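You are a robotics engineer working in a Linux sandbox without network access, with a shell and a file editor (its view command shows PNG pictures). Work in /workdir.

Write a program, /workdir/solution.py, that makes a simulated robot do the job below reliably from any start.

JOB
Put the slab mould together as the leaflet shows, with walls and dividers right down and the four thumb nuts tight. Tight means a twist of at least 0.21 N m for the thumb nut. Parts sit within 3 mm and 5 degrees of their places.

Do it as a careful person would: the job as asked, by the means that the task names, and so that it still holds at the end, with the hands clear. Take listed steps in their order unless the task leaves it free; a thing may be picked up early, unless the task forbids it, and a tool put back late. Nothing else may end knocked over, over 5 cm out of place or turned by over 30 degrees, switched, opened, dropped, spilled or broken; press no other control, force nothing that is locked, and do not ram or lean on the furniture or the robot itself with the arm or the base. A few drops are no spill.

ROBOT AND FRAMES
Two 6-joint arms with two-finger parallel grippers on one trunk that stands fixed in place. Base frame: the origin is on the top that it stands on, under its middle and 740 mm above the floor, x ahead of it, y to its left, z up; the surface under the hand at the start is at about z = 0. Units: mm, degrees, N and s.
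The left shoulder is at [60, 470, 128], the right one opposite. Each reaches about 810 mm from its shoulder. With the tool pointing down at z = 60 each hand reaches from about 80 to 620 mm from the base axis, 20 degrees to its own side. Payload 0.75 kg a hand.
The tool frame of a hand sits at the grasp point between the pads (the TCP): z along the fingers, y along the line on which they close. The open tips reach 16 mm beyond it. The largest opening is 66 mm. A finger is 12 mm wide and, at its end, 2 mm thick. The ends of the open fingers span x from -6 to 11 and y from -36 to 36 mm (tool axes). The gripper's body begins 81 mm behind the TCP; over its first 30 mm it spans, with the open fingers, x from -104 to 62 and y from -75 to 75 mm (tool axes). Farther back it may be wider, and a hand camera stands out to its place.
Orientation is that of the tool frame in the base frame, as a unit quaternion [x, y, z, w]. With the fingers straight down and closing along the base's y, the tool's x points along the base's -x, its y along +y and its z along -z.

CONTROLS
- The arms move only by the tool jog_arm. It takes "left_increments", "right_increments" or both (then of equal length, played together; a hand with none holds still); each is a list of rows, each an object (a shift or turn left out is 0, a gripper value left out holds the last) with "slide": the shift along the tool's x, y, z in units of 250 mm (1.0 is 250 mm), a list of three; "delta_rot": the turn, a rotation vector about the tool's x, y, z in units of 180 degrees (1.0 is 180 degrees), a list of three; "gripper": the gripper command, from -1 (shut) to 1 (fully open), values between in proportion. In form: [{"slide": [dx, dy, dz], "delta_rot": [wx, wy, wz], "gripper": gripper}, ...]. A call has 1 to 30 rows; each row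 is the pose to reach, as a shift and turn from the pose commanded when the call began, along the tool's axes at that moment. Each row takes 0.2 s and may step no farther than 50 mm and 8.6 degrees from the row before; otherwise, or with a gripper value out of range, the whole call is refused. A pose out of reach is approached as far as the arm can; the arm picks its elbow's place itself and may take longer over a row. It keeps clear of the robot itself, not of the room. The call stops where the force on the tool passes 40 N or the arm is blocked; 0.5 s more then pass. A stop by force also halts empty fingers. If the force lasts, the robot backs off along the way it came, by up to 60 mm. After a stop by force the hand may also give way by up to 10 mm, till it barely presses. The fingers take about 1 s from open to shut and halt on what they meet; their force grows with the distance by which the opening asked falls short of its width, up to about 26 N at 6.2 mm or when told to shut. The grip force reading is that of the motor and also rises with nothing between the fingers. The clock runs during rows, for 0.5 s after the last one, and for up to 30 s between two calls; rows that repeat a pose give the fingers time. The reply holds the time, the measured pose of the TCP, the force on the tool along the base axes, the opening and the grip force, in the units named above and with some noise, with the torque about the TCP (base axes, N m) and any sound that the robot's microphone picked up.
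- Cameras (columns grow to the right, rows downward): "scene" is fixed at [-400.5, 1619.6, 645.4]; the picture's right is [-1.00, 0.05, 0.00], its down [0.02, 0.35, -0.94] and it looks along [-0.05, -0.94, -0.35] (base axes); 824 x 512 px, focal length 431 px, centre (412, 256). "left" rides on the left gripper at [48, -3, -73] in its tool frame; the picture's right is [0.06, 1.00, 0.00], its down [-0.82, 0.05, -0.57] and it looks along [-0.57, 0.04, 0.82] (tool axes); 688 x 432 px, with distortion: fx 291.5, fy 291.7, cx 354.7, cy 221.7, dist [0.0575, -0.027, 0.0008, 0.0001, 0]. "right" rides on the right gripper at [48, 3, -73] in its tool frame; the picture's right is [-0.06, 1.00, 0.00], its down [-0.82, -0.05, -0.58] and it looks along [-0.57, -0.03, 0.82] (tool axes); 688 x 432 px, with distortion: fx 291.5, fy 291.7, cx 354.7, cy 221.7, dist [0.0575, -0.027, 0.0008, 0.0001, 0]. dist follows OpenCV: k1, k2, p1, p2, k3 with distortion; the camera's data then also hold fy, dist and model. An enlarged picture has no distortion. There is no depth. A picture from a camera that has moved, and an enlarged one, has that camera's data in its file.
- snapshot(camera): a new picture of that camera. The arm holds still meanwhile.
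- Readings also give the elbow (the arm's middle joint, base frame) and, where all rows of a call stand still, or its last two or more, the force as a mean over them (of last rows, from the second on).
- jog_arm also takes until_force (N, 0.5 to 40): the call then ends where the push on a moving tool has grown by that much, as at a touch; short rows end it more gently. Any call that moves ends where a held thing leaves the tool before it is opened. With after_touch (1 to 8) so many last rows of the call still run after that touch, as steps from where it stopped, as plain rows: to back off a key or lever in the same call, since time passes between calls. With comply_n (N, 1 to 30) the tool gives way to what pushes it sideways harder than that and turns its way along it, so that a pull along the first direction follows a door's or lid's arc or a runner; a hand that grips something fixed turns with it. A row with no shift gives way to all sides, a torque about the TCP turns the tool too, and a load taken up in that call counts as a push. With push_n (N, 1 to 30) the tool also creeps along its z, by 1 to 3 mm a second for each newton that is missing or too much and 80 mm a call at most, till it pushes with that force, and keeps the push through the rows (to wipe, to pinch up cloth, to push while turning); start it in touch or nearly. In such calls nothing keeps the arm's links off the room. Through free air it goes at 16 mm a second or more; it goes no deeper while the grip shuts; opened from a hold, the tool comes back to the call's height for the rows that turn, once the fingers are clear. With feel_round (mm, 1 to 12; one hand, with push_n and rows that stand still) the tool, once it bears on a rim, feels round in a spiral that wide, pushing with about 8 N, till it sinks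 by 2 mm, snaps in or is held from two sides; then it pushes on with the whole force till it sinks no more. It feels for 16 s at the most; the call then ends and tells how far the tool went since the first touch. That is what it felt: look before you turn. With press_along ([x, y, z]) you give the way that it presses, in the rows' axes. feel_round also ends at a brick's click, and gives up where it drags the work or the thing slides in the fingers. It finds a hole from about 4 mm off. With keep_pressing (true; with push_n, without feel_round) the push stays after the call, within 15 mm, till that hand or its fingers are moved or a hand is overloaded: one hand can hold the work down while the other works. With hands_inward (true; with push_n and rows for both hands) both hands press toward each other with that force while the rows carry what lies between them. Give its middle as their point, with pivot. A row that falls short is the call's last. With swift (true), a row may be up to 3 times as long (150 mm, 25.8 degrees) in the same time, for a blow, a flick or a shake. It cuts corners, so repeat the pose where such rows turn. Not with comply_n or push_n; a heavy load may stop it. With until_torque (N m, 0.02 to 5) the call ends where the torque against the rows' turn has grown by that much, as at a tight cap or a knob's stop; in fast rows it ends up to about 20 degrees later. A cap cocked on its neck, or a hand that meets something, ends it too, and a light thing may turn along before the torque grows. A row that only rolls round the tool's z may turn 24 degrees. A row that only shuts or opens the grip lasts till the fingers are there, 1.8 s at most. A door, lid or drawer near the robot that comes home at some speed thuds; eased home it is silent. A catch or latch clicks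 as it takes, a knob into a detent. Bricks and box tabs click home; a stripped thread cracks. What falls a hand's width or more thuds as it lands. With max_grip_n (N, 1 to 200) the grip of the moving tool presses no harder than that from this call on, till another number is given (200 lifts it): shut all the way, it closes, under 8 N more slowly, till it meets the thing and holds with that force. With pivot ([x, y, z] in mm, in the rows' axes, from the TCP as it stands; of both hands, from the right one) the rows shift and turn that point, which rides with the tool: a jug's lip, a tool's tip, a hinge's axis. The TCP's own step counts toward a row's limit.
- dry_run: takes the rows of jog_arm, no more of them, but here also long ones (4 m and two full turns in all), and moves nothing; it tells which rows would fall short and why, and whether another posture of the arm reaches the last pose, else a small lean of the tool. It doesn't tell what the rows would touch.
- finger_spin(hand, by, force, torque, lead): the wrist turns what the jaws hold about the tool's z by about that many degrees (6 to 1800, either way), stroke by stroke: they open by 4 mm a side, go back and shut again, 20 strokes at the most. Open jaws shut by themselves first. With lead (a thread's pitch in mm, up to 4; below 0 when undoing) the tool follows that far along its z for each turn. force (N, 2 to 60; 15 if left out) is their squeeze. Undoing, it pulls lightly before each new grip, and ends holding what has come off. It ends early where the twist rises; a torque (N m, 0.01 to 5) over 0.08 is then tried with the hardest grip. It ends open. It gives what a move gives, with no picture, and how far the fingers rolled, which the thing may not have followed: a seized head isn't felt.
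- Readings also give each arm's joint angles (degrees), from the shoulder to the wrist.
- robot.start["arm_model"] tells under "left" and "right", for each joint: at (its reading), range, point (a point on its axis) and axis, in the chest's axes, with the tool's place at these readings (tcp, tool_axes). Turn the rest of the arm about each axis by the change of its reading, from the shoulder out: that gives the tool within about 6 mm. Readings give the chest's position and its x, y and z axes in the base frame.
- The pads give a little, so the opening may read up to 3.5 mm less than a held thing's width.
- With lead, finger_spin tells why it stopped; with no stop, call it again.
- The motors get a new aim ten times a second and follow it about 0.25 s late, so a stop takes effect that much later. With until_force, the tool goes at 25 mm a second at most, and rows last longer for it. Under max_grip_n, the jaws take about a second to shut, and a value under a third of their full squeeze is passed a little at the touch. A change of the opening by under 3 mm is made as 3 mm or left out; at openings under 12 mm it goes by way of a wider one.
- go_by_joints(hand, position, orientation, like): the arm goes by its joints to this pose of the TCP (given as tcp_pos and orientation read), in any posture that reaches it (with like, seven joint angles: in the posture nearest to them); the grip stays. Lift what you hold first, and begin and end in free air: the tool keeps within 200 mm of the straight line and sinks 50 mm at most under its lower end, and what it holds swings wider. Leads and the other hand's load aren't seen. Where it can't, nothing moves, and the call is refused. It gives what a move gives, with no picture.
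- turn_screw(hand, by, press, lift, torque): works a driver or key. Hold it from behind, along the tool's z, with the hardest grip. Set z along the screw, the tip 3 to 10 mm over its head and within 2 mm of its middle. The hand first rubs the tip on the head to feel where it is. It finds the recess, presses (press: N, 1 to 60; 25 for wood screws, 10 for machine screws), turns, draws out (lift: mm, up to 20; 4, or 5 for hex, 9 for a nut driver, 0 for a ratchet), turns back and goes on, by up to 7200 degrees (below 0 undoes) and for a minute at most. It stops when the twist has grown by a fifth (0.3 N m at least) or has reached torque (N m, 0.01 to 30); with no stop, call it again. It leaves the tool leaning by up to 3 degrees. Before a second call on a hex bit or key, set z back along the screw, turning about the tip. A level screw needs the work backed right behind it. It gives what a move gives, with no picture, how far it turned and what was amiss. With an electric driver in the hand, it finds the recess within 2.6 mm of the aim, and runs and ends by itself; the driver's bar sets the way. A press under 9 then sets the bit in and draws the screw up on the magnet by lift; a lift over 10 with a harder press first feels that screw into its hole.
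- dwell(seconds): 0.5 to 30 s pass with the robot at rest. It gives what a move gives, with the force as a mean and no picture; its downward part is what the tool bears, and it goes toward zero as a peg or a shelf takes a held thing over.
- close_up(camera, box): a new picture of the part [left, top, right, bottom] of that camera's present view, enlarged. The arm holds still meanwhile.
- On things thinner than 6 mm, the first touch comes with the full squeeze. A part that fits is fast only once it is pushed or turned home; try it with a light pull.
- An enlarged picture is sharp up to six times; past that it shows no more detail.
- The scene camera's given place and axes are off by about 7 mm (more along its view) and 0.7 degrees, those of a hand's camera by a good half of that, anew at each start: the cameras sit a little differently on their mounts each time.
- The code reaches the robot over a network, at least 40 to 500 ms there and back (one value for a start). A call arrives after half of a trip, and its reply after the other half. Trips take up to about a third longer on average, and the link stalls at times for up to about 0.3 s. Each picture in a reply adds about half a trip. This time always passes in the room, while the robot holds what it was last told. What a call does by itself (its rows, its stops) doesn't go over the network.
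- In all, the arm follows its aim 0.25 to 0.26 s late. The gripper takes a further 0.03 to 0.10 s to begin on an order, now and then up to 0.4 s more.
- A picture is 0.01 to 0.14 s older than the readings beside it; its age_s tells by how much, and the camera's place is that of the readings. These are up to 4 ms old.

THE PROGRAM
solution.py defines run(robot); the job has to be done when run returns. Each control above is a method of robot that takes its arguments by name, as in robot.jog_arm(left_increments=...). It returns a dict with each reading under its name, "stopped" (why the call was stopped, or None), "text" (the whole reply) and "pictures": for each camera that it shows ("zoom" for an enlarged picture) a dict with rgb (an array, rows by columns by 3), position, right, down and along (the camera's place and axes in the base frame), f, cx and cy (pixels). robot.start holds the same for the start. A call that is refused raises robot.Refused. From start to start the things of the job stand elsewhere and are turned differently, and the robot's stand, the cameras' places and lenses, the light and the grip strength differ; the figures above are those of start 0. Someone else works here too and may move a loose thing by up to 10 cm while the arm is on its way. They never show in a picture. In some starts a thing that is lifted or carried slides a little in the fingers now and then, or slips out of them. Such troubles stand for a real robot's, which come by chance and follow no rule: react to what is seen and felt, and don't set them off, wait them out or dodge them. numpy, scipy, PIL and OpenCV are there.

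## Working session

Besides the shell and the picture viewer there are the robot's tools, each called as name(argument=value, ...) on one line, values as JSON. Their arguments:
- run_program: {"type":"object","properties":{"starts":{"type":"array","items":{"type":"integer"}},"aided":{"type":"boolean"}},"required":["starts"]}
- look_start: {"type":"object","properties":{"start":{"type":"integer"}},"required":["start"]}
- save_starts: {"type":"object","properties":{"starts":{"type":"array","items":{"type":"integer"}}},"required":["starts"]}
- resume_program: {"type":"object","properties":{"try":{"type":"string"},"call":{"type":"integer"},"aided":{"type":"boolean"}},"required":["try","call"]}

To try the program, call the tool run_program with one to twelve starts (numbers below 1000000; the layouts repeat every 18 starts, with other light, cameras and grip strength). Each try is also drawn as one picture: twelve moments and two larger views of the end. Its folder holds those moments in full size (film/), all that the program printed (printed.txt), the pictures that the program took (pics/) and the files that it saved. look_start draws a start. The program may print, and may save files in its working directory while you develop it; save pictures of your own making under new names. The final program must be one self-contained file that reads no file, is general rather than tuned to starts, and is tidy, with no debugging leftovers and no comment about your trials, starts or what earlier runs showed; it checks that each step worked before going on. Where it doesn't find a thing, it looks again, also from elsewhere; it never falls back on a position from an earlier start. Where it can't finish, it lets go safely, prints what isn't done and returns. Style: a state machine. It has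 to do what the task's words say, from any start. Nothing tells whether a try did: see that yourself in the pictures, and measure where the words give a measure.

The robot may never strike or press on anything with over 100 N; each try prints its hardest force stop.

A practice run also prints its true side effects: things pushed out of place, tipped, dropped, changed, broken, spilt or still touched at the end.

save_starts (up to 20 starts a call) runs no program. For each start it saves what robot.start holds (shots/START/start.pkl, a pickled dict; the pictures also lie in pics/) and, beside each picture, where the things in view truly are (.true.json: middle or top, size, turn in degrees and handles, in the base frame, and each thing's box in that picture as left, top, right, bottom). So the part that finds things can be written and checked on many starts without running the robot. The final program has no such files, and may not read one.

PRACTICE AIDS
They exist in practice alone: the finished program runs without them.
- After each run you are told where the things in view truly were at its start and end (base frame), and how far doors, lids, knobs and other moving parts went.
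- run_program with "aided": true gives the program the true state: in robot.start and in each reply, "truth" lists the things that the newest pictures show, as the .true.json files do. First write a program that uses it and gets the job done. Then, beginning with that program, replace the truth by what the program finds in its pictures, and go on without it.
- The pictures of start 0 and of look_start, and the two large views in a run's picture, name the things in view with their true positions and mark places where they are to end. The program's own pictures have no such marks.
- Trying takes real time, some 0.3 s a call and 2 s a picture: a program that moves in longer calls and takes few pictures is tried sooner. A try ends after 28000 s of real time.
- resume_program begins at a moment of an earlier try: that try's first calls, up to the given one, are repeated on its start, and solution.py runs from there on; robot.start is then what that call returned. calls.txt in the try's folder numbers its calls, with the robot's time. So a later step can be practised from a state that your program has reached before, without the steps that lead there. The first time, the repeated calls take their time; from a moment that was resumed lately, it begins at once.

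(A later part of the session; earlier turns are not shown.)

```bash
cd /workdir; cat src/k_job.py; cat src/hh_pick.py
```

```text
# ---------------------------------------------------------------------------- the job

PATIENCE = 8


class Job:
    """The state machine: each state is a method that does one step and returns the next state."""

    def __init__(self, robot):
        self.room, self.troubles = Room(robot), (Trouble, robot.Refused, np.linalg.LinAlgError)
        self.mould = self.origin = self.stands = None
        self.arm = self.slot = self.pick = self.placement = self.yard = self.nut = self.hint = self.pending = None
        self.setbacks, self.drags, self.given_up = Counter(), 0, []

    def run(self):
        state = self.look_round
        while state:
            try:
                state = state()
            except self.troubles as trouble:
                print(f"Setback in {state.__name__}: {trouble}.")
                state = self.recover(state, trouble)

    # ------------------------------------------------------------------------ setbacks

    def recover(self, state, trouble):
        """The state with which to go on after a setback."""
        self.setbacks[self.slot] += 1
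        slipped = isinstance(trouble, Slipped)
        if slipped and self.arm and self.arm.load:
            self.lose_load()
        if self.setbacks[self.slot] > PATIENCE:
            return self.finish if self.setbacks[self.slot] > 2 * PATIENCE else self.give_up
        if isinstance(trouble, MouldMoved) and state != self.find_mould:
            self.pending = self.carry if self.arm and self.arm.load else state
            return self.find_mould
        if self.slot is None or state == self.find_mould and not slipped:
            return state
        return self.recover_nut(state, trouble) if self.slot.shape is NUT else self.recover_plate(state, trouble)

    def lose_load(self):
        """Notes where to look for a part that has left the fingers."""
        last, self.arm.load = self.arm.pose @ self.arm.load.grip, None
        self.hint = last[:3, 3]
        if self.slot.shape in PLATES:
            self.stands[self.arm].note(self.slot.shape, at_height(last, 45))

    def patiently(self, effort, state):
        """Counts an effort against the present part; gives the state unless that was one too many."""
        self.setbacks[self.slot] += effort
        return state if self.setbacks[self.slot] <= PATIENCE else self.give_up

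    def recover_plate(self, state, trouble):
        if self.arm.load:
            again = state != self.rest_plate and int(self.setbacks[self.slot]) % 3
            return self.carry if again else self.put_back
        if state in (self.release_plate, self.check_plate) and not isinstance(trouble, Lost):
            self.placement.stations = None
            return self.check_plate
        if state == self.insert_plate and self.placement.over_slot():
            return self.release_plate
        return self.find_plate

    def recover_nut(self, state, trouble):
        if self.arm.load:
            return self.carry if state in (self.carry, self.start_nut) else self.put_back
        if state in (self.find_nut, self.turn_nut, self.pick_nut, self.carry) or isinstance(trouble, NutGone):
            return self.find_nut
        return self.check_nut

    def find_mould(self):
        for arm in self.room.arms:
            self.room.travel(arm, arm.park)
        self.mould.search(self.room, next(arm for arm in self.room.arms if not arm.load))
        if self.placement:
            self.placement.stations = None
        return self.pending

    def put_back(self):
        self.room.put_back(self.arm)
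        return self.find_nut if self.slot.shape is NUT else self.find_plate

    def give_up(self):
        """Lets go of the part in hand; the other nuts can still go on without one nut, but not without a plate."""
        self.given_up.append(self.slot)
        for arm in self.room.arms:
            if arm.load:
                self.room.put_back(arm)
            else:
                arm.grip(min(arm.opening + 18, FULL_OPENING))
        return self.choose if self.slot and self.slot.shape is NUT else self.finish

    # ------------------------------------------------------------------------ the base

    def look_round(self):
        self.origin, stands = survey(self.room)
        self.mould = Mould(self.origin)
        self.stands = {arm: Stand(frame, self.mould) for arm, frame in stands.items()}
        return self.position_base

    def position_base(self):
        """Draws the base a little by one of its studs if it lies too far off or too near the mast."""
        obstacles = [(stand.body.pose, (62, 116)) for stand in self.stands.values()]
        obstacles.append((self.room.leaflet @ pose(100 * X), (100, 215)))
        plan = plan_drag(self.room, self.mould.pose, self.origin, obstacles)
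        if plan is None or self.drags >= 2 or self.setbacks[None] >= 4:
            return self.choose
        self.mould.drag(self.room, *plan)
        self.drags += 1
        return self.position_base

    def choose(self):
        """Takes the next part in the leaflet's order, and the arm that will set it in."""
        self.hint = None
        for pair in PLATE_STEPS:
            slots = [slot for slot in pair if slot not in self.mould.parts]
            if slots:
                shape = slots[0].shape
                arms = [arm for arm in self.room.arms if self.stands[arm].holds(shape)]
                order = min((slots, slots[::-1]), key=lambda order: sum(
                    plan_plate(self.room, arm, self.stands[arm], slot).cost for arm, slot in zip(arms, order)))
                self.arm, self.slot = arms[0], order[0]
                return self.pick_plate
        slots = [slot for slot in NUT_SLOTS if slot not in [*self.mould.parts, *self.given_up]]
        if not slots:
            return self.finish
        arm = self.arm = self.room.arms[len(slots) % 2]
        studs = {slot: apply(self.mould.pose, slot.pose[:3, 3]) for slot in slots}
        self.slot = min(slots, key=lambda slot: stud_cost(arm, studs[slot]) - stud_cost(arm.partner, studs[slot]))
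        return self.find_nut

    # ------------------------------------------------------------------------ walls and dividers

    def find_plate(self):
        """Looks for a plate that is not where it was; if nothing has fallen, its whole stand may have been moved."""
        stand = self.stands[self.arm]
        if not stand.disturbed:
            with suppress(Trouble):
                stand.search(self.room, self.arm)
        stand.search_plate(self.room, self.arm, self.slot.shape)
        return self.pick_plate

    def pick_plate(self):
        room, arm, shape, stand = self.room, self.arm, self.slot.shape, self.stands[self.arm]
        plate, pick = stand.pose_of(shape), plan_plate(room, arm, stand, self.slot)
        if pick is NO_PICK:
            raise Trouble(f"there is no way to take the {shape.name} to its place")
        yaw = heading(-pick.hand(plate)[:3, 0]) + (0, 30, -30)[int(self.setbacks[self.slot]) % 3]
        room.face(arm, plate[:3, 3] + 25 * Z, yaw, 66, 220, off_axis=16)
        plate = stand.locate(arm.look(), shape, 14)
        room.travel(arm, pick.hand(plate, 50), FULL_OPENING)
        plate = stand.locate(arm.look(), shape, 5)
        stand.failures.append(pick.hand(plate))
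        pinch_plate(arm, shape, plate, pick)
        stand.failures.pop()
        if pick.turn is None:
            self.pick = pick
            return self.rest_plate
        self.placement = Placement(room, self.mould, arm, self.slot, pick.turn)
        room.rise(arm)
        return self.carry

    def rest_plate(self):
        """Brings a wall that cannot be carried as it lies into a better position."""
        set_down(self.room, self.arm, self.pick.goal)
        self.stands[self.arm].note(self.slot.shape, self.pick.goal)
        return self.patiently(1, self.find_plate)

    def carry(self):
        self.placement.bring()
        return self.start_nut if self.slot.shape is NUT else self.insert_plate

    def insert_plate(self):
        for _ in range(3):
            self.placement.aim()
            if self.placement.enter() and self.placement.lower():
                return self.release_plate
        raise Trouble(f"the {self.slot.shape.name} does not go in")

    def release_plate(self):
        self.stands[self.arm].note(self.slot.shape, self.mould.pose @ self.placement.part.pose)
        self.placement.let_go()
        return self.check_plate

    def check_plate(self):
        """A plate that is not right down in its place is taken out again."""
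        if not self.placement.seated() and not self.placement.seated():
            return self.patiently(2, self.find_plate)
        self.mould.add(self.slot, self.placement.part)
        self.stands[self.arm].give(self.slot.shape)
        return self.choose

    # ------------------------------------------------------------------------ nuts

    def find_nut(self):
        self.yard = NutYard(self.room, self.mould, self.arm, self.stands[self.arm])
        self.nut = self.yard.search(self.hint)
        if self.nut is None:
            print(f"The {self.arm.side} hand finds no nut.")
            return self.patiently(4, self.find_nut)
        return self.take_nut

    def take_nut(self):
        self.hint = self.nut[:3, 3]
        return self.turn_nut if tilt_of(self.nut) else self.pick_nut

    def turn_nut(self):
        self.hint = self.yard.turn(self.nut)
        self.nut = self.yard.examine(self.hint)
        return self.patiently(0.5, self.take_nut)

    def pick_nut(self):
        self.yard.pick(self.nut)
        self.placement = NutPlacement(self.room, self.mould, self.arm, self.slot)
        return self.carry

    def start_nut(self):
        for _ in range(3):
            self.placement.aim()
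            if self.placement.enter():
                self.placement.catch_thread()
                return self.turn_down
        raise Trouble("the nut does not go onto its stud")

    def turn_down(self):
        stiff = self.placement.stroke()
        return self.tighten_nut if stiff or self.placement.turned > 2300 else self.regrip_nut

    def regrip_nut(self):
        if self.placement.turned > 3000:
            raise Trouble("the nut does not get tight")
        self.placement.regrip()
        return self.turn_down

    def tighten_nut(self):
        if self.placement.rolled > self.placement.sweep - 25:
            self.placement.regrip()
        self.placement.tighten()
        return self.check_nut if self.placement.twist > TWIST_NEEDED else self.patiently(0.5, self.regrip_nut)

    def check_nut(self):
        """A nut is done if it was felt to be tight and is seen to be down; else the hand goes back to it."""
        placement = self.placement
        height = placement.inspect()
        if height < NUT_DOWN and placement.twist > TWIST_NEEDED:
            placement.part.pose = placement.part.seat = self.slot.pose
            self.mould.parts[self.slot] = placement.part
            return self.choose
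        placement.come_back(max(height, 0))
        return self.patiently(1, self.regrip_nut)

    # ------------------------------------------------------------------------ the end

    def finish(self):
        """Takes the hands away and tells what is not done."""
        for arm in self.room.arms:
            with suppress(*self.troubles):
                self.room.travel(arm, arm.park)
        done = self.mould.parts if self.mould else {}
        missing = Counter(slot.shape.name for slot in itertools.chain(*PLATE_STEPS, NUT_SLOTS) if slot not in done)
        if missing:
            print("Not done:", ", ".join(f"{count} x {name}" for name, count in missing.items()))
        else:
            print("The mould is together and its four nuts are tight.")


def run(robot):
    Job(robot).run()


# ---------------------------------------------------------------------------- taking a plate

FINGER_DEPTH = 21.0


@dataclass
class Pick:
    """A way to take a plate and bring it to a goal: into its slot with some turn, or else to a better rest.

    As the fingers shut they bring the plate from its own pose into the stance, and then hold it with the grip.
    """
    cost: float
    stance: np.ndarray
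    grip: np.ndarray
    width: float
    goal: np.ndarray
    turn: np.ndarray = None
    clearance: float = 20.0

    @property
    def opening(self):
        return min(self.width + self.clearance, FULL_OPENING)

    def hand(self, plate, back=0.0):
        """The hand's pose at a plate, or that far back on its way there."""
        hand = self.stance @ inv(self.grip)
        return plate @ pose(-back * unit(hand[:3, 2] * (0, 1, 1))) @ hand


NO_PICK, cost_of = Pick(200, *[None] * 4), attrgetter("cost")


def lean_of(frame):
    """How far a plate is rolled about its length from upright."""
    return heading((frame[2, 2], -frame[2, 1]))


def pinch_grip(x, level, yaw, pitch):
    """The grip of a hand that comes down on a plate and pinches it at this place."""
    axes = hand_axes(yaw, pitch)
    return inv(pose(turn_z(yaw) @ (x, 0, level) - axes @ PINCH, axes))


def carrying_grips(shape):
    """The ways to pinch a plate at its upper edge, each with its cost; light ones also off their middle."""
    aside = {END_WALL: 42, LONG_DIVIDER: 14, SHORT_DIVIDER: 46}.get(shape, 0)
    for yaw, pitch, x in itertools.product((0, 180), (0, 10, -10, 20, -18, 32, 42), {0, aside, -aside}):
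        grip = pinch_grip(x + pitch / 10, shape.size[2] / 2 - (13 if pitch < 25 else 9), yaw, pitch)
        yield (pitch / 14) ** 2 + abs(x) / 8 + 5 * (pitch > 40), grip


def hindrance(pick, shape, plate, scene):
    """The cost of what is in the hand's way: nothing may get between the tips, but their flanks may push things."""
    half = pick.opening / 2
    between = [(y, 8) for y in np.arange(half - 1.5, shape.size[1] / 2 - 2, -2.5)]
    rings = [((-3, 9), 14, (*between, (half + 1, 12), (half + 3.5, 1))),
             ((-5, 10), 7, ((half + 2.5, 2), (half + 5.5, 0.4))), ((-9, 12), -5, ((half + 5, 2), (half + 11, 0.4))),
             ((-15, 16), -21, ((half + 10, 2), (half + 18, 1))), ((-24, 24), -42, ((half + 18, 3), (half + 33, 2))),
             ((-22, 22), -72, ((45, 20), (82, 20))), ((66,), -60, ((20, 20),)), ((-60, -110), -90, ((34, 20),)),
             ((0,), -145, ((52, 20),))]
    marks = np.array([(x, side * y, z, cost) for xs, z, ys in rings for x in xs for y, cost in ys for side in (1, -1)])
    return marks[:, 3] @ hidden(apply(pick.hand(plate), marks[:, :3]), pick.hand(plate, 5000)[:3, 3], scene)


def roomiest(shape, frame, scene):
    """Where to stand a wall up so that the fingers can get at its middle, and whether that is any gain."""
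    (thick, high), lean = shape.size[1:], lean_of(frame)
    upright = frame @ turned(X * lean)
    upright = raised(upright, (abs(upright[2, 1:3]) - abs(frame[2, 1:3])) @ (thick, high) / 2)
    middle = Pick(0, np.eye(4), pinch_grip(0, high / 2 - 13, 0, 0), thick, None)
    shift = min((0, 5, -5, 10, -10, 14, -14), key=lambda y: hindrance(middle, shape, upright @ pose(Y * y), scene))
    return upright @ pose(Y * shift), shift != 0 or abs(lean) > 15


def edge_picks(shape, plate, flip, goals, scene):
    """Picks by the upper edge. The fingers may stand more upright than a leaning plate: they turn it as they shut."""
    (half, thick, high), lean = shape.size * (0.5, 1, 1), lean_of(plate @ flip)
    rest, better = roomiest(shape, plate @ flip, scene)
    corner = np.array([0, np.copysign(thick, lean), high]) / 2
    for skew in (skew for skew in (0, 15, 28, 38) if 0 <= abs(lean) - skew < 66):
        width = (thick + FINGER_DEPTH * np.sin(skew * DEG)) / np.cos(skew * DEG)
        centred = corner * (0, width / thick, 1)
        stance = flip @ pose(corner) @ turned(X * np.copysign(skew, lean)) @ pose(-centred)
        cost = (skew / 16) ** 2 + 6 * (1 - flip[2, 2])
        for (more, grip), (goal, turn) in itertools.product(carrying_grips(shape), goals):
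            yield Pick(cost + more, stance, grip, width, goal, turn)
        if shape in WALLS and better:
            for x, yaw, pitch in itertools.product(np.linspace(8 - half, half - 8, 11), (0, 180), (0, 25, -25)):
                grip = pinch_grip(x, high / 2 - 13, yaw, pitch)
                yield Pick(cost + 12 + abs(x) / 100 + (pitch / 25) ** 2, stance, grip, width, rest)


def flat_picks(shape, plate, tray):
    """Picks across a wall that lies flat, to lay it on the stand's blocks where a finger can get under it."""
    face_up = turned(Z * 180 * (plate[2, 1] < 0))
    thick, high = shape.size[1:]
    for x, yaw, aside in itertools.product((0, 14, -14), (0, 180), (18, -18)):
        goal = tray @ pose((aside, -40, BLOCK_TOP + thick / 2), rot(X * 90)) @ face_up
        grip = pinch_grip(x, 9 - thick / 2, yaw, 0) @ turned(X * 90) @ face_up
        yield Pick(24 + abs(x) / 5, np.eye(4), grip, high, goal)


def reach_cost(room, arm, frame, load):
    """How hard it is for an arm to hold a load at this pose of the load, and high above it."""
    hand = frame @ inv(load.grip)
    cost = arm.links.strain(hand)
    if np.isfinite(cost):
        balls = arm.links.balls(hand)
        own = norm(balls[:10, :2] - arm.links.shoulder[:2], axis=1) - balls[:10, 3] - 75
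        cost += arm.links.strain(room.aloft(arm, hand, load)) + max(15 - min(room.gap(balls), *own), 0) ** 2 / 10
    return cost


def plan_plate(room, arm, stand, slot):
    """The cheapest pick for a slot's plate, however it stands or lies, and unlike those that have failed."""
    shape, plate, mould = slot.shape, stand.pose_of(slot.shape), stand.mould
    scene, best = [stand.without(shape), Body(stand.body.pose, GROUND), mould.whole()], NO_PICK
    goals = [(mould.pose @ slot.pose @ turn, turn) for turn in (np.eye(4), HALF_TURN)[:1 + (shape not in WALLS)]]
    picks = list(edge_picks(shape, plate, np.eye(4), goals, scene))
    if shape in WALLS:
        picks += edge_picks(shape, plate, turned(Y * 180), goals, scene)
        picks += flat_picks(shape, plate, stand.body.pose) if abs(plate[2, 1]) > 0.7 else []
    for pick in sorted(picks, key=cost_of):
        if pick.cost < best.cost:
            ends = (plate @ pick.stance, pick.goal)
            pick.cost += sum(reach_cost(room, arm, frame, Load(shape, pick.grip)) for frame in ends)
            pick.cost += sum(7 for hand in stand.failures if norm(difference(pick.hand(plate), hand)) < 28)
        for narrowing in (0, 10, 14):
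            if pick.cost < best.cost:
                option = replace(pick, clearance=pick.clearance - narrowing)
                option.cost += (narrowing / 7) ** 2 + hindrance(option, shape, plate, scene)
                best = min(best, option, key=cost_of)
    return best


def pinch_plate(arm, shape, plate, pick):
    """Brings the fingers in on both sides of a plate and shuts them; one that is gripped askew has to swing free."""
    hand, axis = pick.hand(plate), abs(pick.grip[1, :3]).argmax()
    arm.line(pick.hand(plate, 28), step=5, opening=pick.opening)
    if arm.line(hand, step=5, free=False, until_force=TOUCH):
        arm.grip(0)
    load = Load(shape, inv(arm.pose) @ hand @ pick.grip, arm.pose)
    if shape.size[axis] + 2.2 <= arm.opening < pick.width + 1.2:
        arm.line(raised(load.source, 10), raised(load.source, 2), step=4, free=False)
    if not arm.holds(shape, 2.2, axis):
        arm.grip(pick.opening)
        arm.line(pick.hand(plate, 35), step=5, free=False)
        raise Lost(f"the {shape.name} is not alone between the fingers")
    arm.load = load


def set_down(room, arm, goal):
    """Stands a wall up where it is, or carries a flat one to its goal, and lets go."""
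    hand = goal @ inv(arm.load.grip)
    if tilt_of(goal) < 80:
        arm.line(raised(arm.pose, 10), raised(hand, 10), step=8, free=False)
    else:
        room.travel(arm, raised(hand, 15))
    arm.line(raised(hand, -3), step=4, free=False, until_force=TOUCH)
    arm.grip(arm.opening + 12)
    arm.load = None
    room.rise(arm)
```

```bash
cd /workdir; ls runs/030_start6011 | head -40; ls runs/030_start6011/pics | wc -l; ls runs/*/drop_*.pkl; cat dev/off.py; cat dev/d_log.py; cat dev/p_fault2.py; cat dev/dbg.py
```

```text
001_89_stand.jpg
002_92_stand.jpg
003_108_o.jpg
004_114_o.jpg
005_114_o.jpg
006_120_o.jpg
007_120_o.jpg
008_126_o.jpg
009_126_o.jpg
010_140_o.jpg
011_142_o.jpg
012_145_o.jpg
013_152_o.jpg
014_152_o.jpg
015_156_stand.jpg
016_159_stand.jpg
017_175_o.jpg
018_181_o.jpg
019_181_o.jpg
020_199_o.jpg
021_201_o.jpg
022_205_o.jpg
023_212_o.jpg
024_212_o.jpg
025_218_stand.jpg
026_221_stand.jpg
027_226_pinched.jpg
028_235_slip.jpg
029_248_found.jpg
030_257_stand.jpg
031_271_stand.jpg
032_277_pinched.jpg
033_305_o.jpg
034_305_o.jpg
035_315_o.jpg
036_315_o.jpg
037_324_o.jpg
038_324_o.jpg
039_336_o.jpg
040_338_o.jpg
452
runs/027_start5001/drop_50.pkl
runs/027_start5001/drop_75.pkl
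runs/027_start5003/drop_72.pkl
runs/027_start5003/drop_96.pkl
runs/027_start5006/drop_50.pkl
runs/027_start5006/drop_75.pkl
runs/027_start5008/drop_61.pkl
runs/027_start5008/drop_86.pkl
runs/027_start5011/drop_61.pkl
runs/027_start5011/drop_86.pkl
runs/027_start6002/drop_156.pkl
runs/027_start6002/drop_181.pkl
runs/027_start6005/drop_131.pkl
runs/027_start6005/drop_157.pkl
runs/027_start6009/drop_138.pkl
runs/027_start6009/drop_163.pkl
runs/027_start7004/drop_203.pkl
runs/027_start7004/drop_228.pkl
runs/027_start8007/drop_304.pkl
runs/027_start8007/drop_328.pkl
exec(open('/workdir/dev/dv.py').read())
class R: Refused=KeyError
def load_state(path):
    d=pickle.load(open(path,'rb'));r=R();r.start=d['start'];job=Job(r);slots=[s for p in PLATE_STEPS for s in p]+NUT_SLOTS;job.stands={};job.mould=Mould(d['mould'])
    for a,e,(T,left) in zip(job.room.arms,d['arms'],d['stands']):
        a.aim,a.rest_lag,a.eye,a.links.errors=e['aim'],e['rest_lag'],e['eye'],e['errors'];job.stands[a]=Stand(T,job.mould)
        for i,s in enumerate(PLATES):
            if i not in left: job.stands[a].give(s)
    job.room.leaflet,job.origin=d['leaflet'],d['origin']
    for i,T in d['parts'].items(): job.mould.parts[slots[i]]=Body(T,slots[i].shape)
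    return job
def load_views(path):
    d=pickle.load(open(path,'rb'));vs=[]
    for e in d['views']:
        v=View.__new__(View);v.__dict__.update(e);v.image=e['image'].astype(np.float32);v.blind=np.unpackbits(e['blind'])[:v.size.prod()].reshape(v.size[::-1]);vs.append(v)
    return vs,d
LOG=open('log.txt','w');SHOTS=[]
def log(*a): print('%4.0f'%TAP.clock,*a,file=LOG,flush=True)
fm=lambda v,p=1:' '.join('%.*f'%(p,x) for x in np.ravel(v))
def jpg(name,im): SHOTS.append(1);cv2.imwrite(f'{len(SHOTS):03d}_{TAP.clock:.0f}_{name}.jpg',im,[1,80])
_obs=Placement.observe
def _observe(self,count):
    keep=[];_v=self.views
    def vs(c): r=_v(c);keep.extend(r);return r
    self.views=vs
    try:
        self.expect();pre=self.miss();m=_obs(self,count)
        log(f' obs{len(keep)} s{self.support:.2f}',fm(m[0]),'|',fm(m[1]),'Fz %.0f'%TAP.last[self.arm.side+'_contact_force'][2],'su',fm((m-pre).ravel()[[0,1,4,2,5]]))
        return m
    finally:
        del self.views
        for v in keep[-2:]: jpg('o',draw(v,[self.part,*self.mould.bodies],[self.part,*self.mould.bodies,self.hand()]))
Placement.observe=_observe
_reg=Mould.register
def _register(self,view,blockers=(),*a,**k):
    try: return _reg(self,view,blockers,*a,**k)
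    except Trouble:
        w=view.pose;view.pose=inv(self.pose)@w;jpg('regfail',draw(view,self.bodies,[*self.bodies,*blockers]));view.pose=w;raise
Mould.register=_register
_loc=Stand.locate
def _locate(self,view,shape,slack):
    try:
        p=_loc(self,view,shape,slack);self.disturbed and log(' askew',fm(difference(inv(self.pose_of(shape))@p,np.eye(4))),[(fm(apply(inv(p),x['centre']),0),x.get('tilt')) for x in TAP.truth or [] if x['name']==shape.name and norm(x['centre']-p[:3,3])<60]);jpg('stand',draw(view,[Body(p,shape)]));return p
    except Trouble: jpg('standfail',draw(view,[self.body]));raise
Stand.locate=_locate
_steer=Arm.steer
def steer(self,goal,point,lever,**k):
    n=TAP.n;_steer(self,goal,point,lever,**k)
    S=self.slopes(point)[:,[0,1,4,5]];w=difference(goal@pose(point),self.pose@pose(point))[[0,1,2,5]];st=np.linalg.solve(S,w);st[1]=0
    log(' steer',fm(S@st*(1,1,0,lever*DEG),2),'h %.1f'%-w[2],'in',TAP.n-n)
Arm.steer=steer
_wig=Arm.wiggle
def wiggle(self,p,r,l): log(' wiggle',r);STAT['wiggle']+=1;_wig(self,p,r,l)
Arm.wiggle=wiggle
STAT=Counter();CUR=['']
_res=Arm.resume
def resume(self,r,a):
    if r.get('stopped') or 'reach' in r['text']: log(' STOP',self.side,r.get('stopped'),fm(self.pose[:3,3],0),[l for l in r['text'].split('\n') if 'reach' in l])
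    _res(self,r,a)
Arm.resume=resume
def _run(self,state=None):
    state=state or self.look_round;last=None
    while state:
        if state.__name__ not in('turn_down','regrip_nut','take_nut','release_plate'): log('==',state.__name__,self.arm.side if self.arm else '',self.slot.shape.name if self.slot else '','call',TAP.n)
        last=state
        try: state=state()
        except self.troubles as t:
            log('TROUBLE',repr(t),[f'{f.name}:{f.lineno}' for f in traceback.extract_tb(t.__traceback__)][1:]);state=self.recover(state,t);isinstance(t,Slipped) and scene('slip')
        if state and not any(a.load for a in self.room.arms) and state.__name__=='choose': save(self)
Job.run=_run
def save(job):
    M=job.mould;slots=[s for p in PLATE_STEPS for s in p]+NUT_SLOTS
    pickle.dump(dict(start={k:v for k,v in START.items()},arms=[{k:getattr(a,k) for k in('aim','rest_lag','eye')}|{'errors':a.links.errors} for a in job.room.arms],leaflet=job.room.leaflet,origin=job.origin,mould=M.pose,
      parts={slots.index(s):b.pose for s,b in M.parts.items()},stands=[(job.stands[a].body.pose,[PLATES.index(p[0]) for p in job.stands[a].body.parts]) for a in job.room.arms]),open(f'state_{TAP.n}.pkl','wb'))
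def restore(robot,path):
    global TAP,START
    d=pickle.load(open(path,'rb'));now=robot.start;START=d['start'];TAP=Tap(robot);TAP.start=START;job=Job(TAP);TAP.clock=now.get('clock',0)
    slots=[s for p in PLATE_STEPS for s in p]+NUT_SLOTS;job.stands={};job.mould=Mould(d['mould'])
    for a,e,(T,left) in zip(job.room.arms,d['arms'],d['stands']):
        a.aim,a.rest_lag,a.eye,a.links.errors=e['aim'],e['rest_lag'],e['eye'],e['errors'];a.take(TAP.dwell(seconds=.5));job.stands[a]=Stand(T,job.mould)
        for i,s in enumerate(PLATES):
            if i not in left: job.stands[a].give(s)
    job.room.leaflet,job.origin=d['leaflet'],d['origin']
    for i,T in d['parts'].items(): job.mould.parts[slots[i]]=Body(T,slots[i].shape)
    return job
desc=lambda T:'%s t%.0f h%.0f'%(fm(T[:3,3],0),angle_between(T[:3,2],Z),heading(T[:3,2]))
def crop(v,n,size=240):
    s=size/v.span(n.pose[:3,3],70);im=draw(v,[n],scale=s,flip=False);c=((v.project(n.pose[:3,3])[0]+.5)*s)
    return cv2.getRectSubPix(im,(size,size),tuple(map(float,c)))[::-1,::-1].copy()
def tnut(p):
    n=[o for o in TAP.truth or [] if o['name']=='thumb nut' and norm(o['centre']-p[:3])<40]
    return [(o['centre'],o['tilt']) for o in n]
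def dump(name,views,**k):
    pickle.dump(dict(views=[dict(image=v.image.astype(np.float16),pose=v.pose.copy(),focal=v.focal,centre=v.centre,lens=v.lens,size=v.size,blind=np.packbits(v.blind)) for v in views],truth=TAP.truth,**k),open(f'{name}_{TAP.n}.pkl','wb'))
_match=match_nut;SCORE=[0]
def match_nut(*a): r=_match(*a);SCORE[0]=r[0];return r
_read=read_nut
def read_nut(views,centre):
    if TAP.truth: dump('read',views,centre=centre)
    try: T=_read(views,centre)
    except Lost: log(' read FAIL %.0f'%SCORE[0],fm(centre,0),tnut(centre));jpg('readfail',np.hstack([crop(v,Body(pose(centre),NUT)) for v in views]));raise
    n=Body(T,NUT);log(' read %.0f s%.2f'%(SCORE[0],Fit(views,[n],{}).support(n)),desc(T),tnut(T[:3,3]));jpg('read',np.hstack([crop(v,n) for v in views]));return T
_fol=follow_nut
def follow_nut(view,frame,reach):
    try: T=_fol(view,frame,reach)
    except Lost: log(' follow FAIL %.0f'%SCORE[0],tnut(frame[:3,3]));jpg('followfail',crop(view,Body(frame,NUT)));raise
    n=Body(T,NUT);log(' follow %.0f s%.2f'%(SCORE[0],Fit([view],[n],{}).support(n)),fm((T-frame)[:2,3]));jpg('follow',crop(view,n));return T
_take=NutYard.take
def take(self,nut,hand,exact):
    _take(self,nut,hand,exact);g=self.arm.load.grip
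    log(' took pitch %.0f'%(np.arcsin(-hand[2,0])/DEG),'yaw %.0f'%heading(-hand[:3,0]),'off',fm((g-inv(hand)@nut)[:3,3]),'w',self.arm.opening)
NutYard.take=take
def wrapm(cls,name,f):
    old=getattr(cls,name)
    def new(self,*a,**k): n=TAP.n;r=old(self,*a,**k);f(self,r,TAP.n-n);return r
    setattr(cls,name,new)
wrapm(NutPlacement,'stroke',lambda s,r,n:log(' stroke',r,'turned %.0f'%s.turned,'F',fm(TAP.last[s.arm.side+'_contact_force'],0),'Tz %.2f'%s.arm.torque[2],'w',s.arm.opening,'dz %.1f'%(s.arm.pose[2,3]-s.part.pose[2,3])))
wrapm(NutPlacement,'off_centre',lambda s,r,n:log(' off',fm(r),'at',fm(s.part.pose[:2,3])))
wrapm(NutPlacement,'tighten',lambda s,r,n:log(' tighten %.2f drag %.2f'%(s.twist,np.median(s.drags)),'in',n,'grip',TAP.last[s.arm.side+'_grasp_force']))
wrapm(NutPlacement,'inspect',lambda s,r,n:log(' inspect %.1f'%r,tnut(apply(s.mould.pose,s.slot.pose[:3,3]))))
_meas=Mould.measure
def measure(self,views,part,*a):
    r=_meas(self,views,part,*a)
    if len(a)==2: jpg('insp',draw(views[0],[part,*self.bodies]))
    return r
Mould.measure=measure
_sl=survey_leaflet
def survey_leaflet(s,b):
    T=_sl(s,b);o=[o for o in TAP.truth or [] if 'leaflet' in o['name']];l=Body(T,LEAFLET)
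    log(' leaflet s%.2f'%Fit([x.view for x in s if x.body is b],[l],{}).support(l),[(fm(apply(inv(T),o['centre']),0),round(heading(T[:3,0])-90-o['yaw'])) for o in o]);return T
def scene(tag):
    v=View(START['pictures']['scene'],campose(START['pictures']['scene']));px=v.project([(x,y,z) for x in(150,450) for y in(-400,450) for z in(0,150)]);lo,hi=px.min(0),px.max(0);w=min(max((hi-lo)/v.size),1)*v.size;c=np.clip((lo+hi-w)/2,0,v.size-w);r=TAP.close_up(camera='scene',box=[int(x) for x in(*c,*(c+w))]);jpg(tag,next(iter(r['pictures'].values()))['rgb'][...,::-1])
    log('  truth',[(o['name'][:5],fm(o['centre'],0),o.get('tilt')) for o in TAP.truth or [] if 'leaf' not in o['name']])
def run(robot):
    global TAP,START
    START=robot.start;TAP=Tap(robot);Job(TAP).run();log('END',dict(STAT),'cpu %.0f'%time.process_time())
class Done(BaseException): pass
_fp=find_plates
def find_plates(views,plates,mould,leaflet):
    t=time.process_time();sup=_fp(views,plates,mould,leaflet)
    for p in plates:
        tr=min((o for o in TAP.truth or [] if o['name']==p.shape.name),key=lambda o:norm(o['centre']-p.pose[:3,3]),default=None)
        log('  found',p.shape.name,'s%.2f'%sup[p],fm(p.pose[:3,3],0),'tilt %.0f'%tilt_of(p.pose),'| true',tr and (fm(tr['centre'],0),tr.get('tilt')))
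    log('  cpu %.1f'%(time.process_time()-t));jpg('found',np.hstack([draw(v,plates,[*plates,mould]) for v in views[-2:]]));return sup
_pinch=pinch_plate
def pinch_plate(arm,shape,plate,pick):
    h=pick.hand(plate)
    log(' pick %.0f %s w%.0f op%.0f hand tilt %.0f x%.0f'%(pick.cost,'direct' if pick.turn is not None else 'right' if tilt_of(pick.goal)<80 else 'flat',pick.width,pick.opening,180-tilt_of(h),(inv(plate)@h)[0,3]),'plate tilt %.0f'%tilt_of(plate))
    try: _pinch(arm,shape,plate,pick)
    finally:
        log('  opening',arm.opening,'off',fm(difference(arm.pose,h)))
        if JOB.stands[arm].disturbed: scene('pinched')
_sd=set_down
def set_down(room,arm,goal): _sd(room,arm,goal);scene('setdown')
def run(robot):
    global TAP,START,JOB
    START=robot.start;TAP=Tap(robot);JOB=job=Job(TAP);room=job.room;seed=int(os.getcwd().split('start')[-1]);mode=seed//1000;rng=np.random.default_rng(seed);done=Counter()
    def once(key,n=1): done[key]+=1;return done[key]<=n
    def stop_after(n):
        _c=Job.choose
        def choose(s):
            if len(job.mould.parts)>=n: return job.finish
            return _c(s)
        Job.choose=choose
    if mode==1:
        stop_after(6);real=room.rise
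        def rise(a):
            if a.load and once(job.slot):
                a.line(raised(a.pose,rng.uniform(15,75)));a.grip(job.slot.shape.size[1]+3);raise Slipped('injected')
            real(a)
        room.rise=rise
    if mode==2:
        stop_after(8);_s=Placement.seated;_b=Placement.bring
        Placement.seated=lambda s:_s(s) and not once(s.slot.shape,2)
        def bring(s):
            _b(s)
            if len(job.mould.parts)==7 and once('pb',3): raise Trouble('injected')
        Placement.bring=bring
    if mode==3:
        stop_after(8);_b=Placement.bring;_p=Job.pick_plate
        def kick(T,d,y): a=rng.uniform(0,360);return nudged(T,np.r_[turn_z(a)@X*d,0,0,rng.choice([-y,y])])
        def bring(s):
            n=len(job.mould.parts)
            if n in(0,3,6) and once(('m',n)): job.mould.pose=kick(job.mould.pose,rng.uniform(40,90),15);log('KICK mould')
            _b(s)
        Placement.bring=bring
        def pick_plate(s):
            n=len(job.mould.parts)
            if n in(1,4,7) and once(('s',n)): st=job.stands[job.arm];st.body.pose=kick(st.body.pose,rng.uniform(40,90),15);log('KICK stand')
            return _p(s)
        Job.pick_plate=pick_plate
    if mode in(5,6,7,8):
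        k=mode-5;stop_after(min(2*k+4,8));_b=Placement.bring
        def bring(s):
            if s.slot.shape is not PLATES[k] or not once(s.slot): return _b(s)
            arm=s.arm;room.travel(arm.partner,arm.partner.park)
            way=room.way(arm,room.aloft(arm,arm.pose),room.aloft(arm,s.hand_for(s.slot.entries[0]+12)),arm.partner.balls(arm.partner.pose))
            d=np.cumsum([norm((a-b)[:3,3]) for a,b in zip([arm.pose]+way,way)]);want=rng.uniform(15,200);i=min(np.searchsorted(d,want),len(way)-2)
            if i>1: arm.follow(way[:i-1])
            log('DROP after %.0f'%d[i]);arm.follow(way[max(i-1,0):i+1],s.slot.shape.size[1]+8);raise Slipped('injected')
        Placement.bring=bring
    job.run();scene('end');log('END',len(job.mould.parts),dict(STAT),'cpu %.0f'%time.process_time())


# ======== dev only
import os, pickle, time, traceback
np.set_printoptions(suppress=True,linewidth=200,precision=2)
_src=open('/workdir/dev/dv.py').read()
exec(_src[_src.index('def campose'):])
class Tap:
    """wraps robot: remembers clock, truth, last reply"""
    def __init__(s,r): s.r=r;s.start=r.start;s.Refused=r.Refused;s.clock=0;s.truth=r.start.get('truth');s.n=0;s.last=None;s.pic=None
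    def __getattr__(s,k):
        f=getattr(s.r,k)
        def g(**a):
            r=f(**a);s.n+=1;s.clock=r.get('clock',s.clock);s.last={**(s.last or {}),**r}
            if r.get('truth'): s.truth=r['truth']
            if r.get('pictures'): s.pic=next(iter(r['pictures'].values()))
            return r
        return g
def true_of(tap,name): return [o for o in tap.truth if o['name']==name]
```

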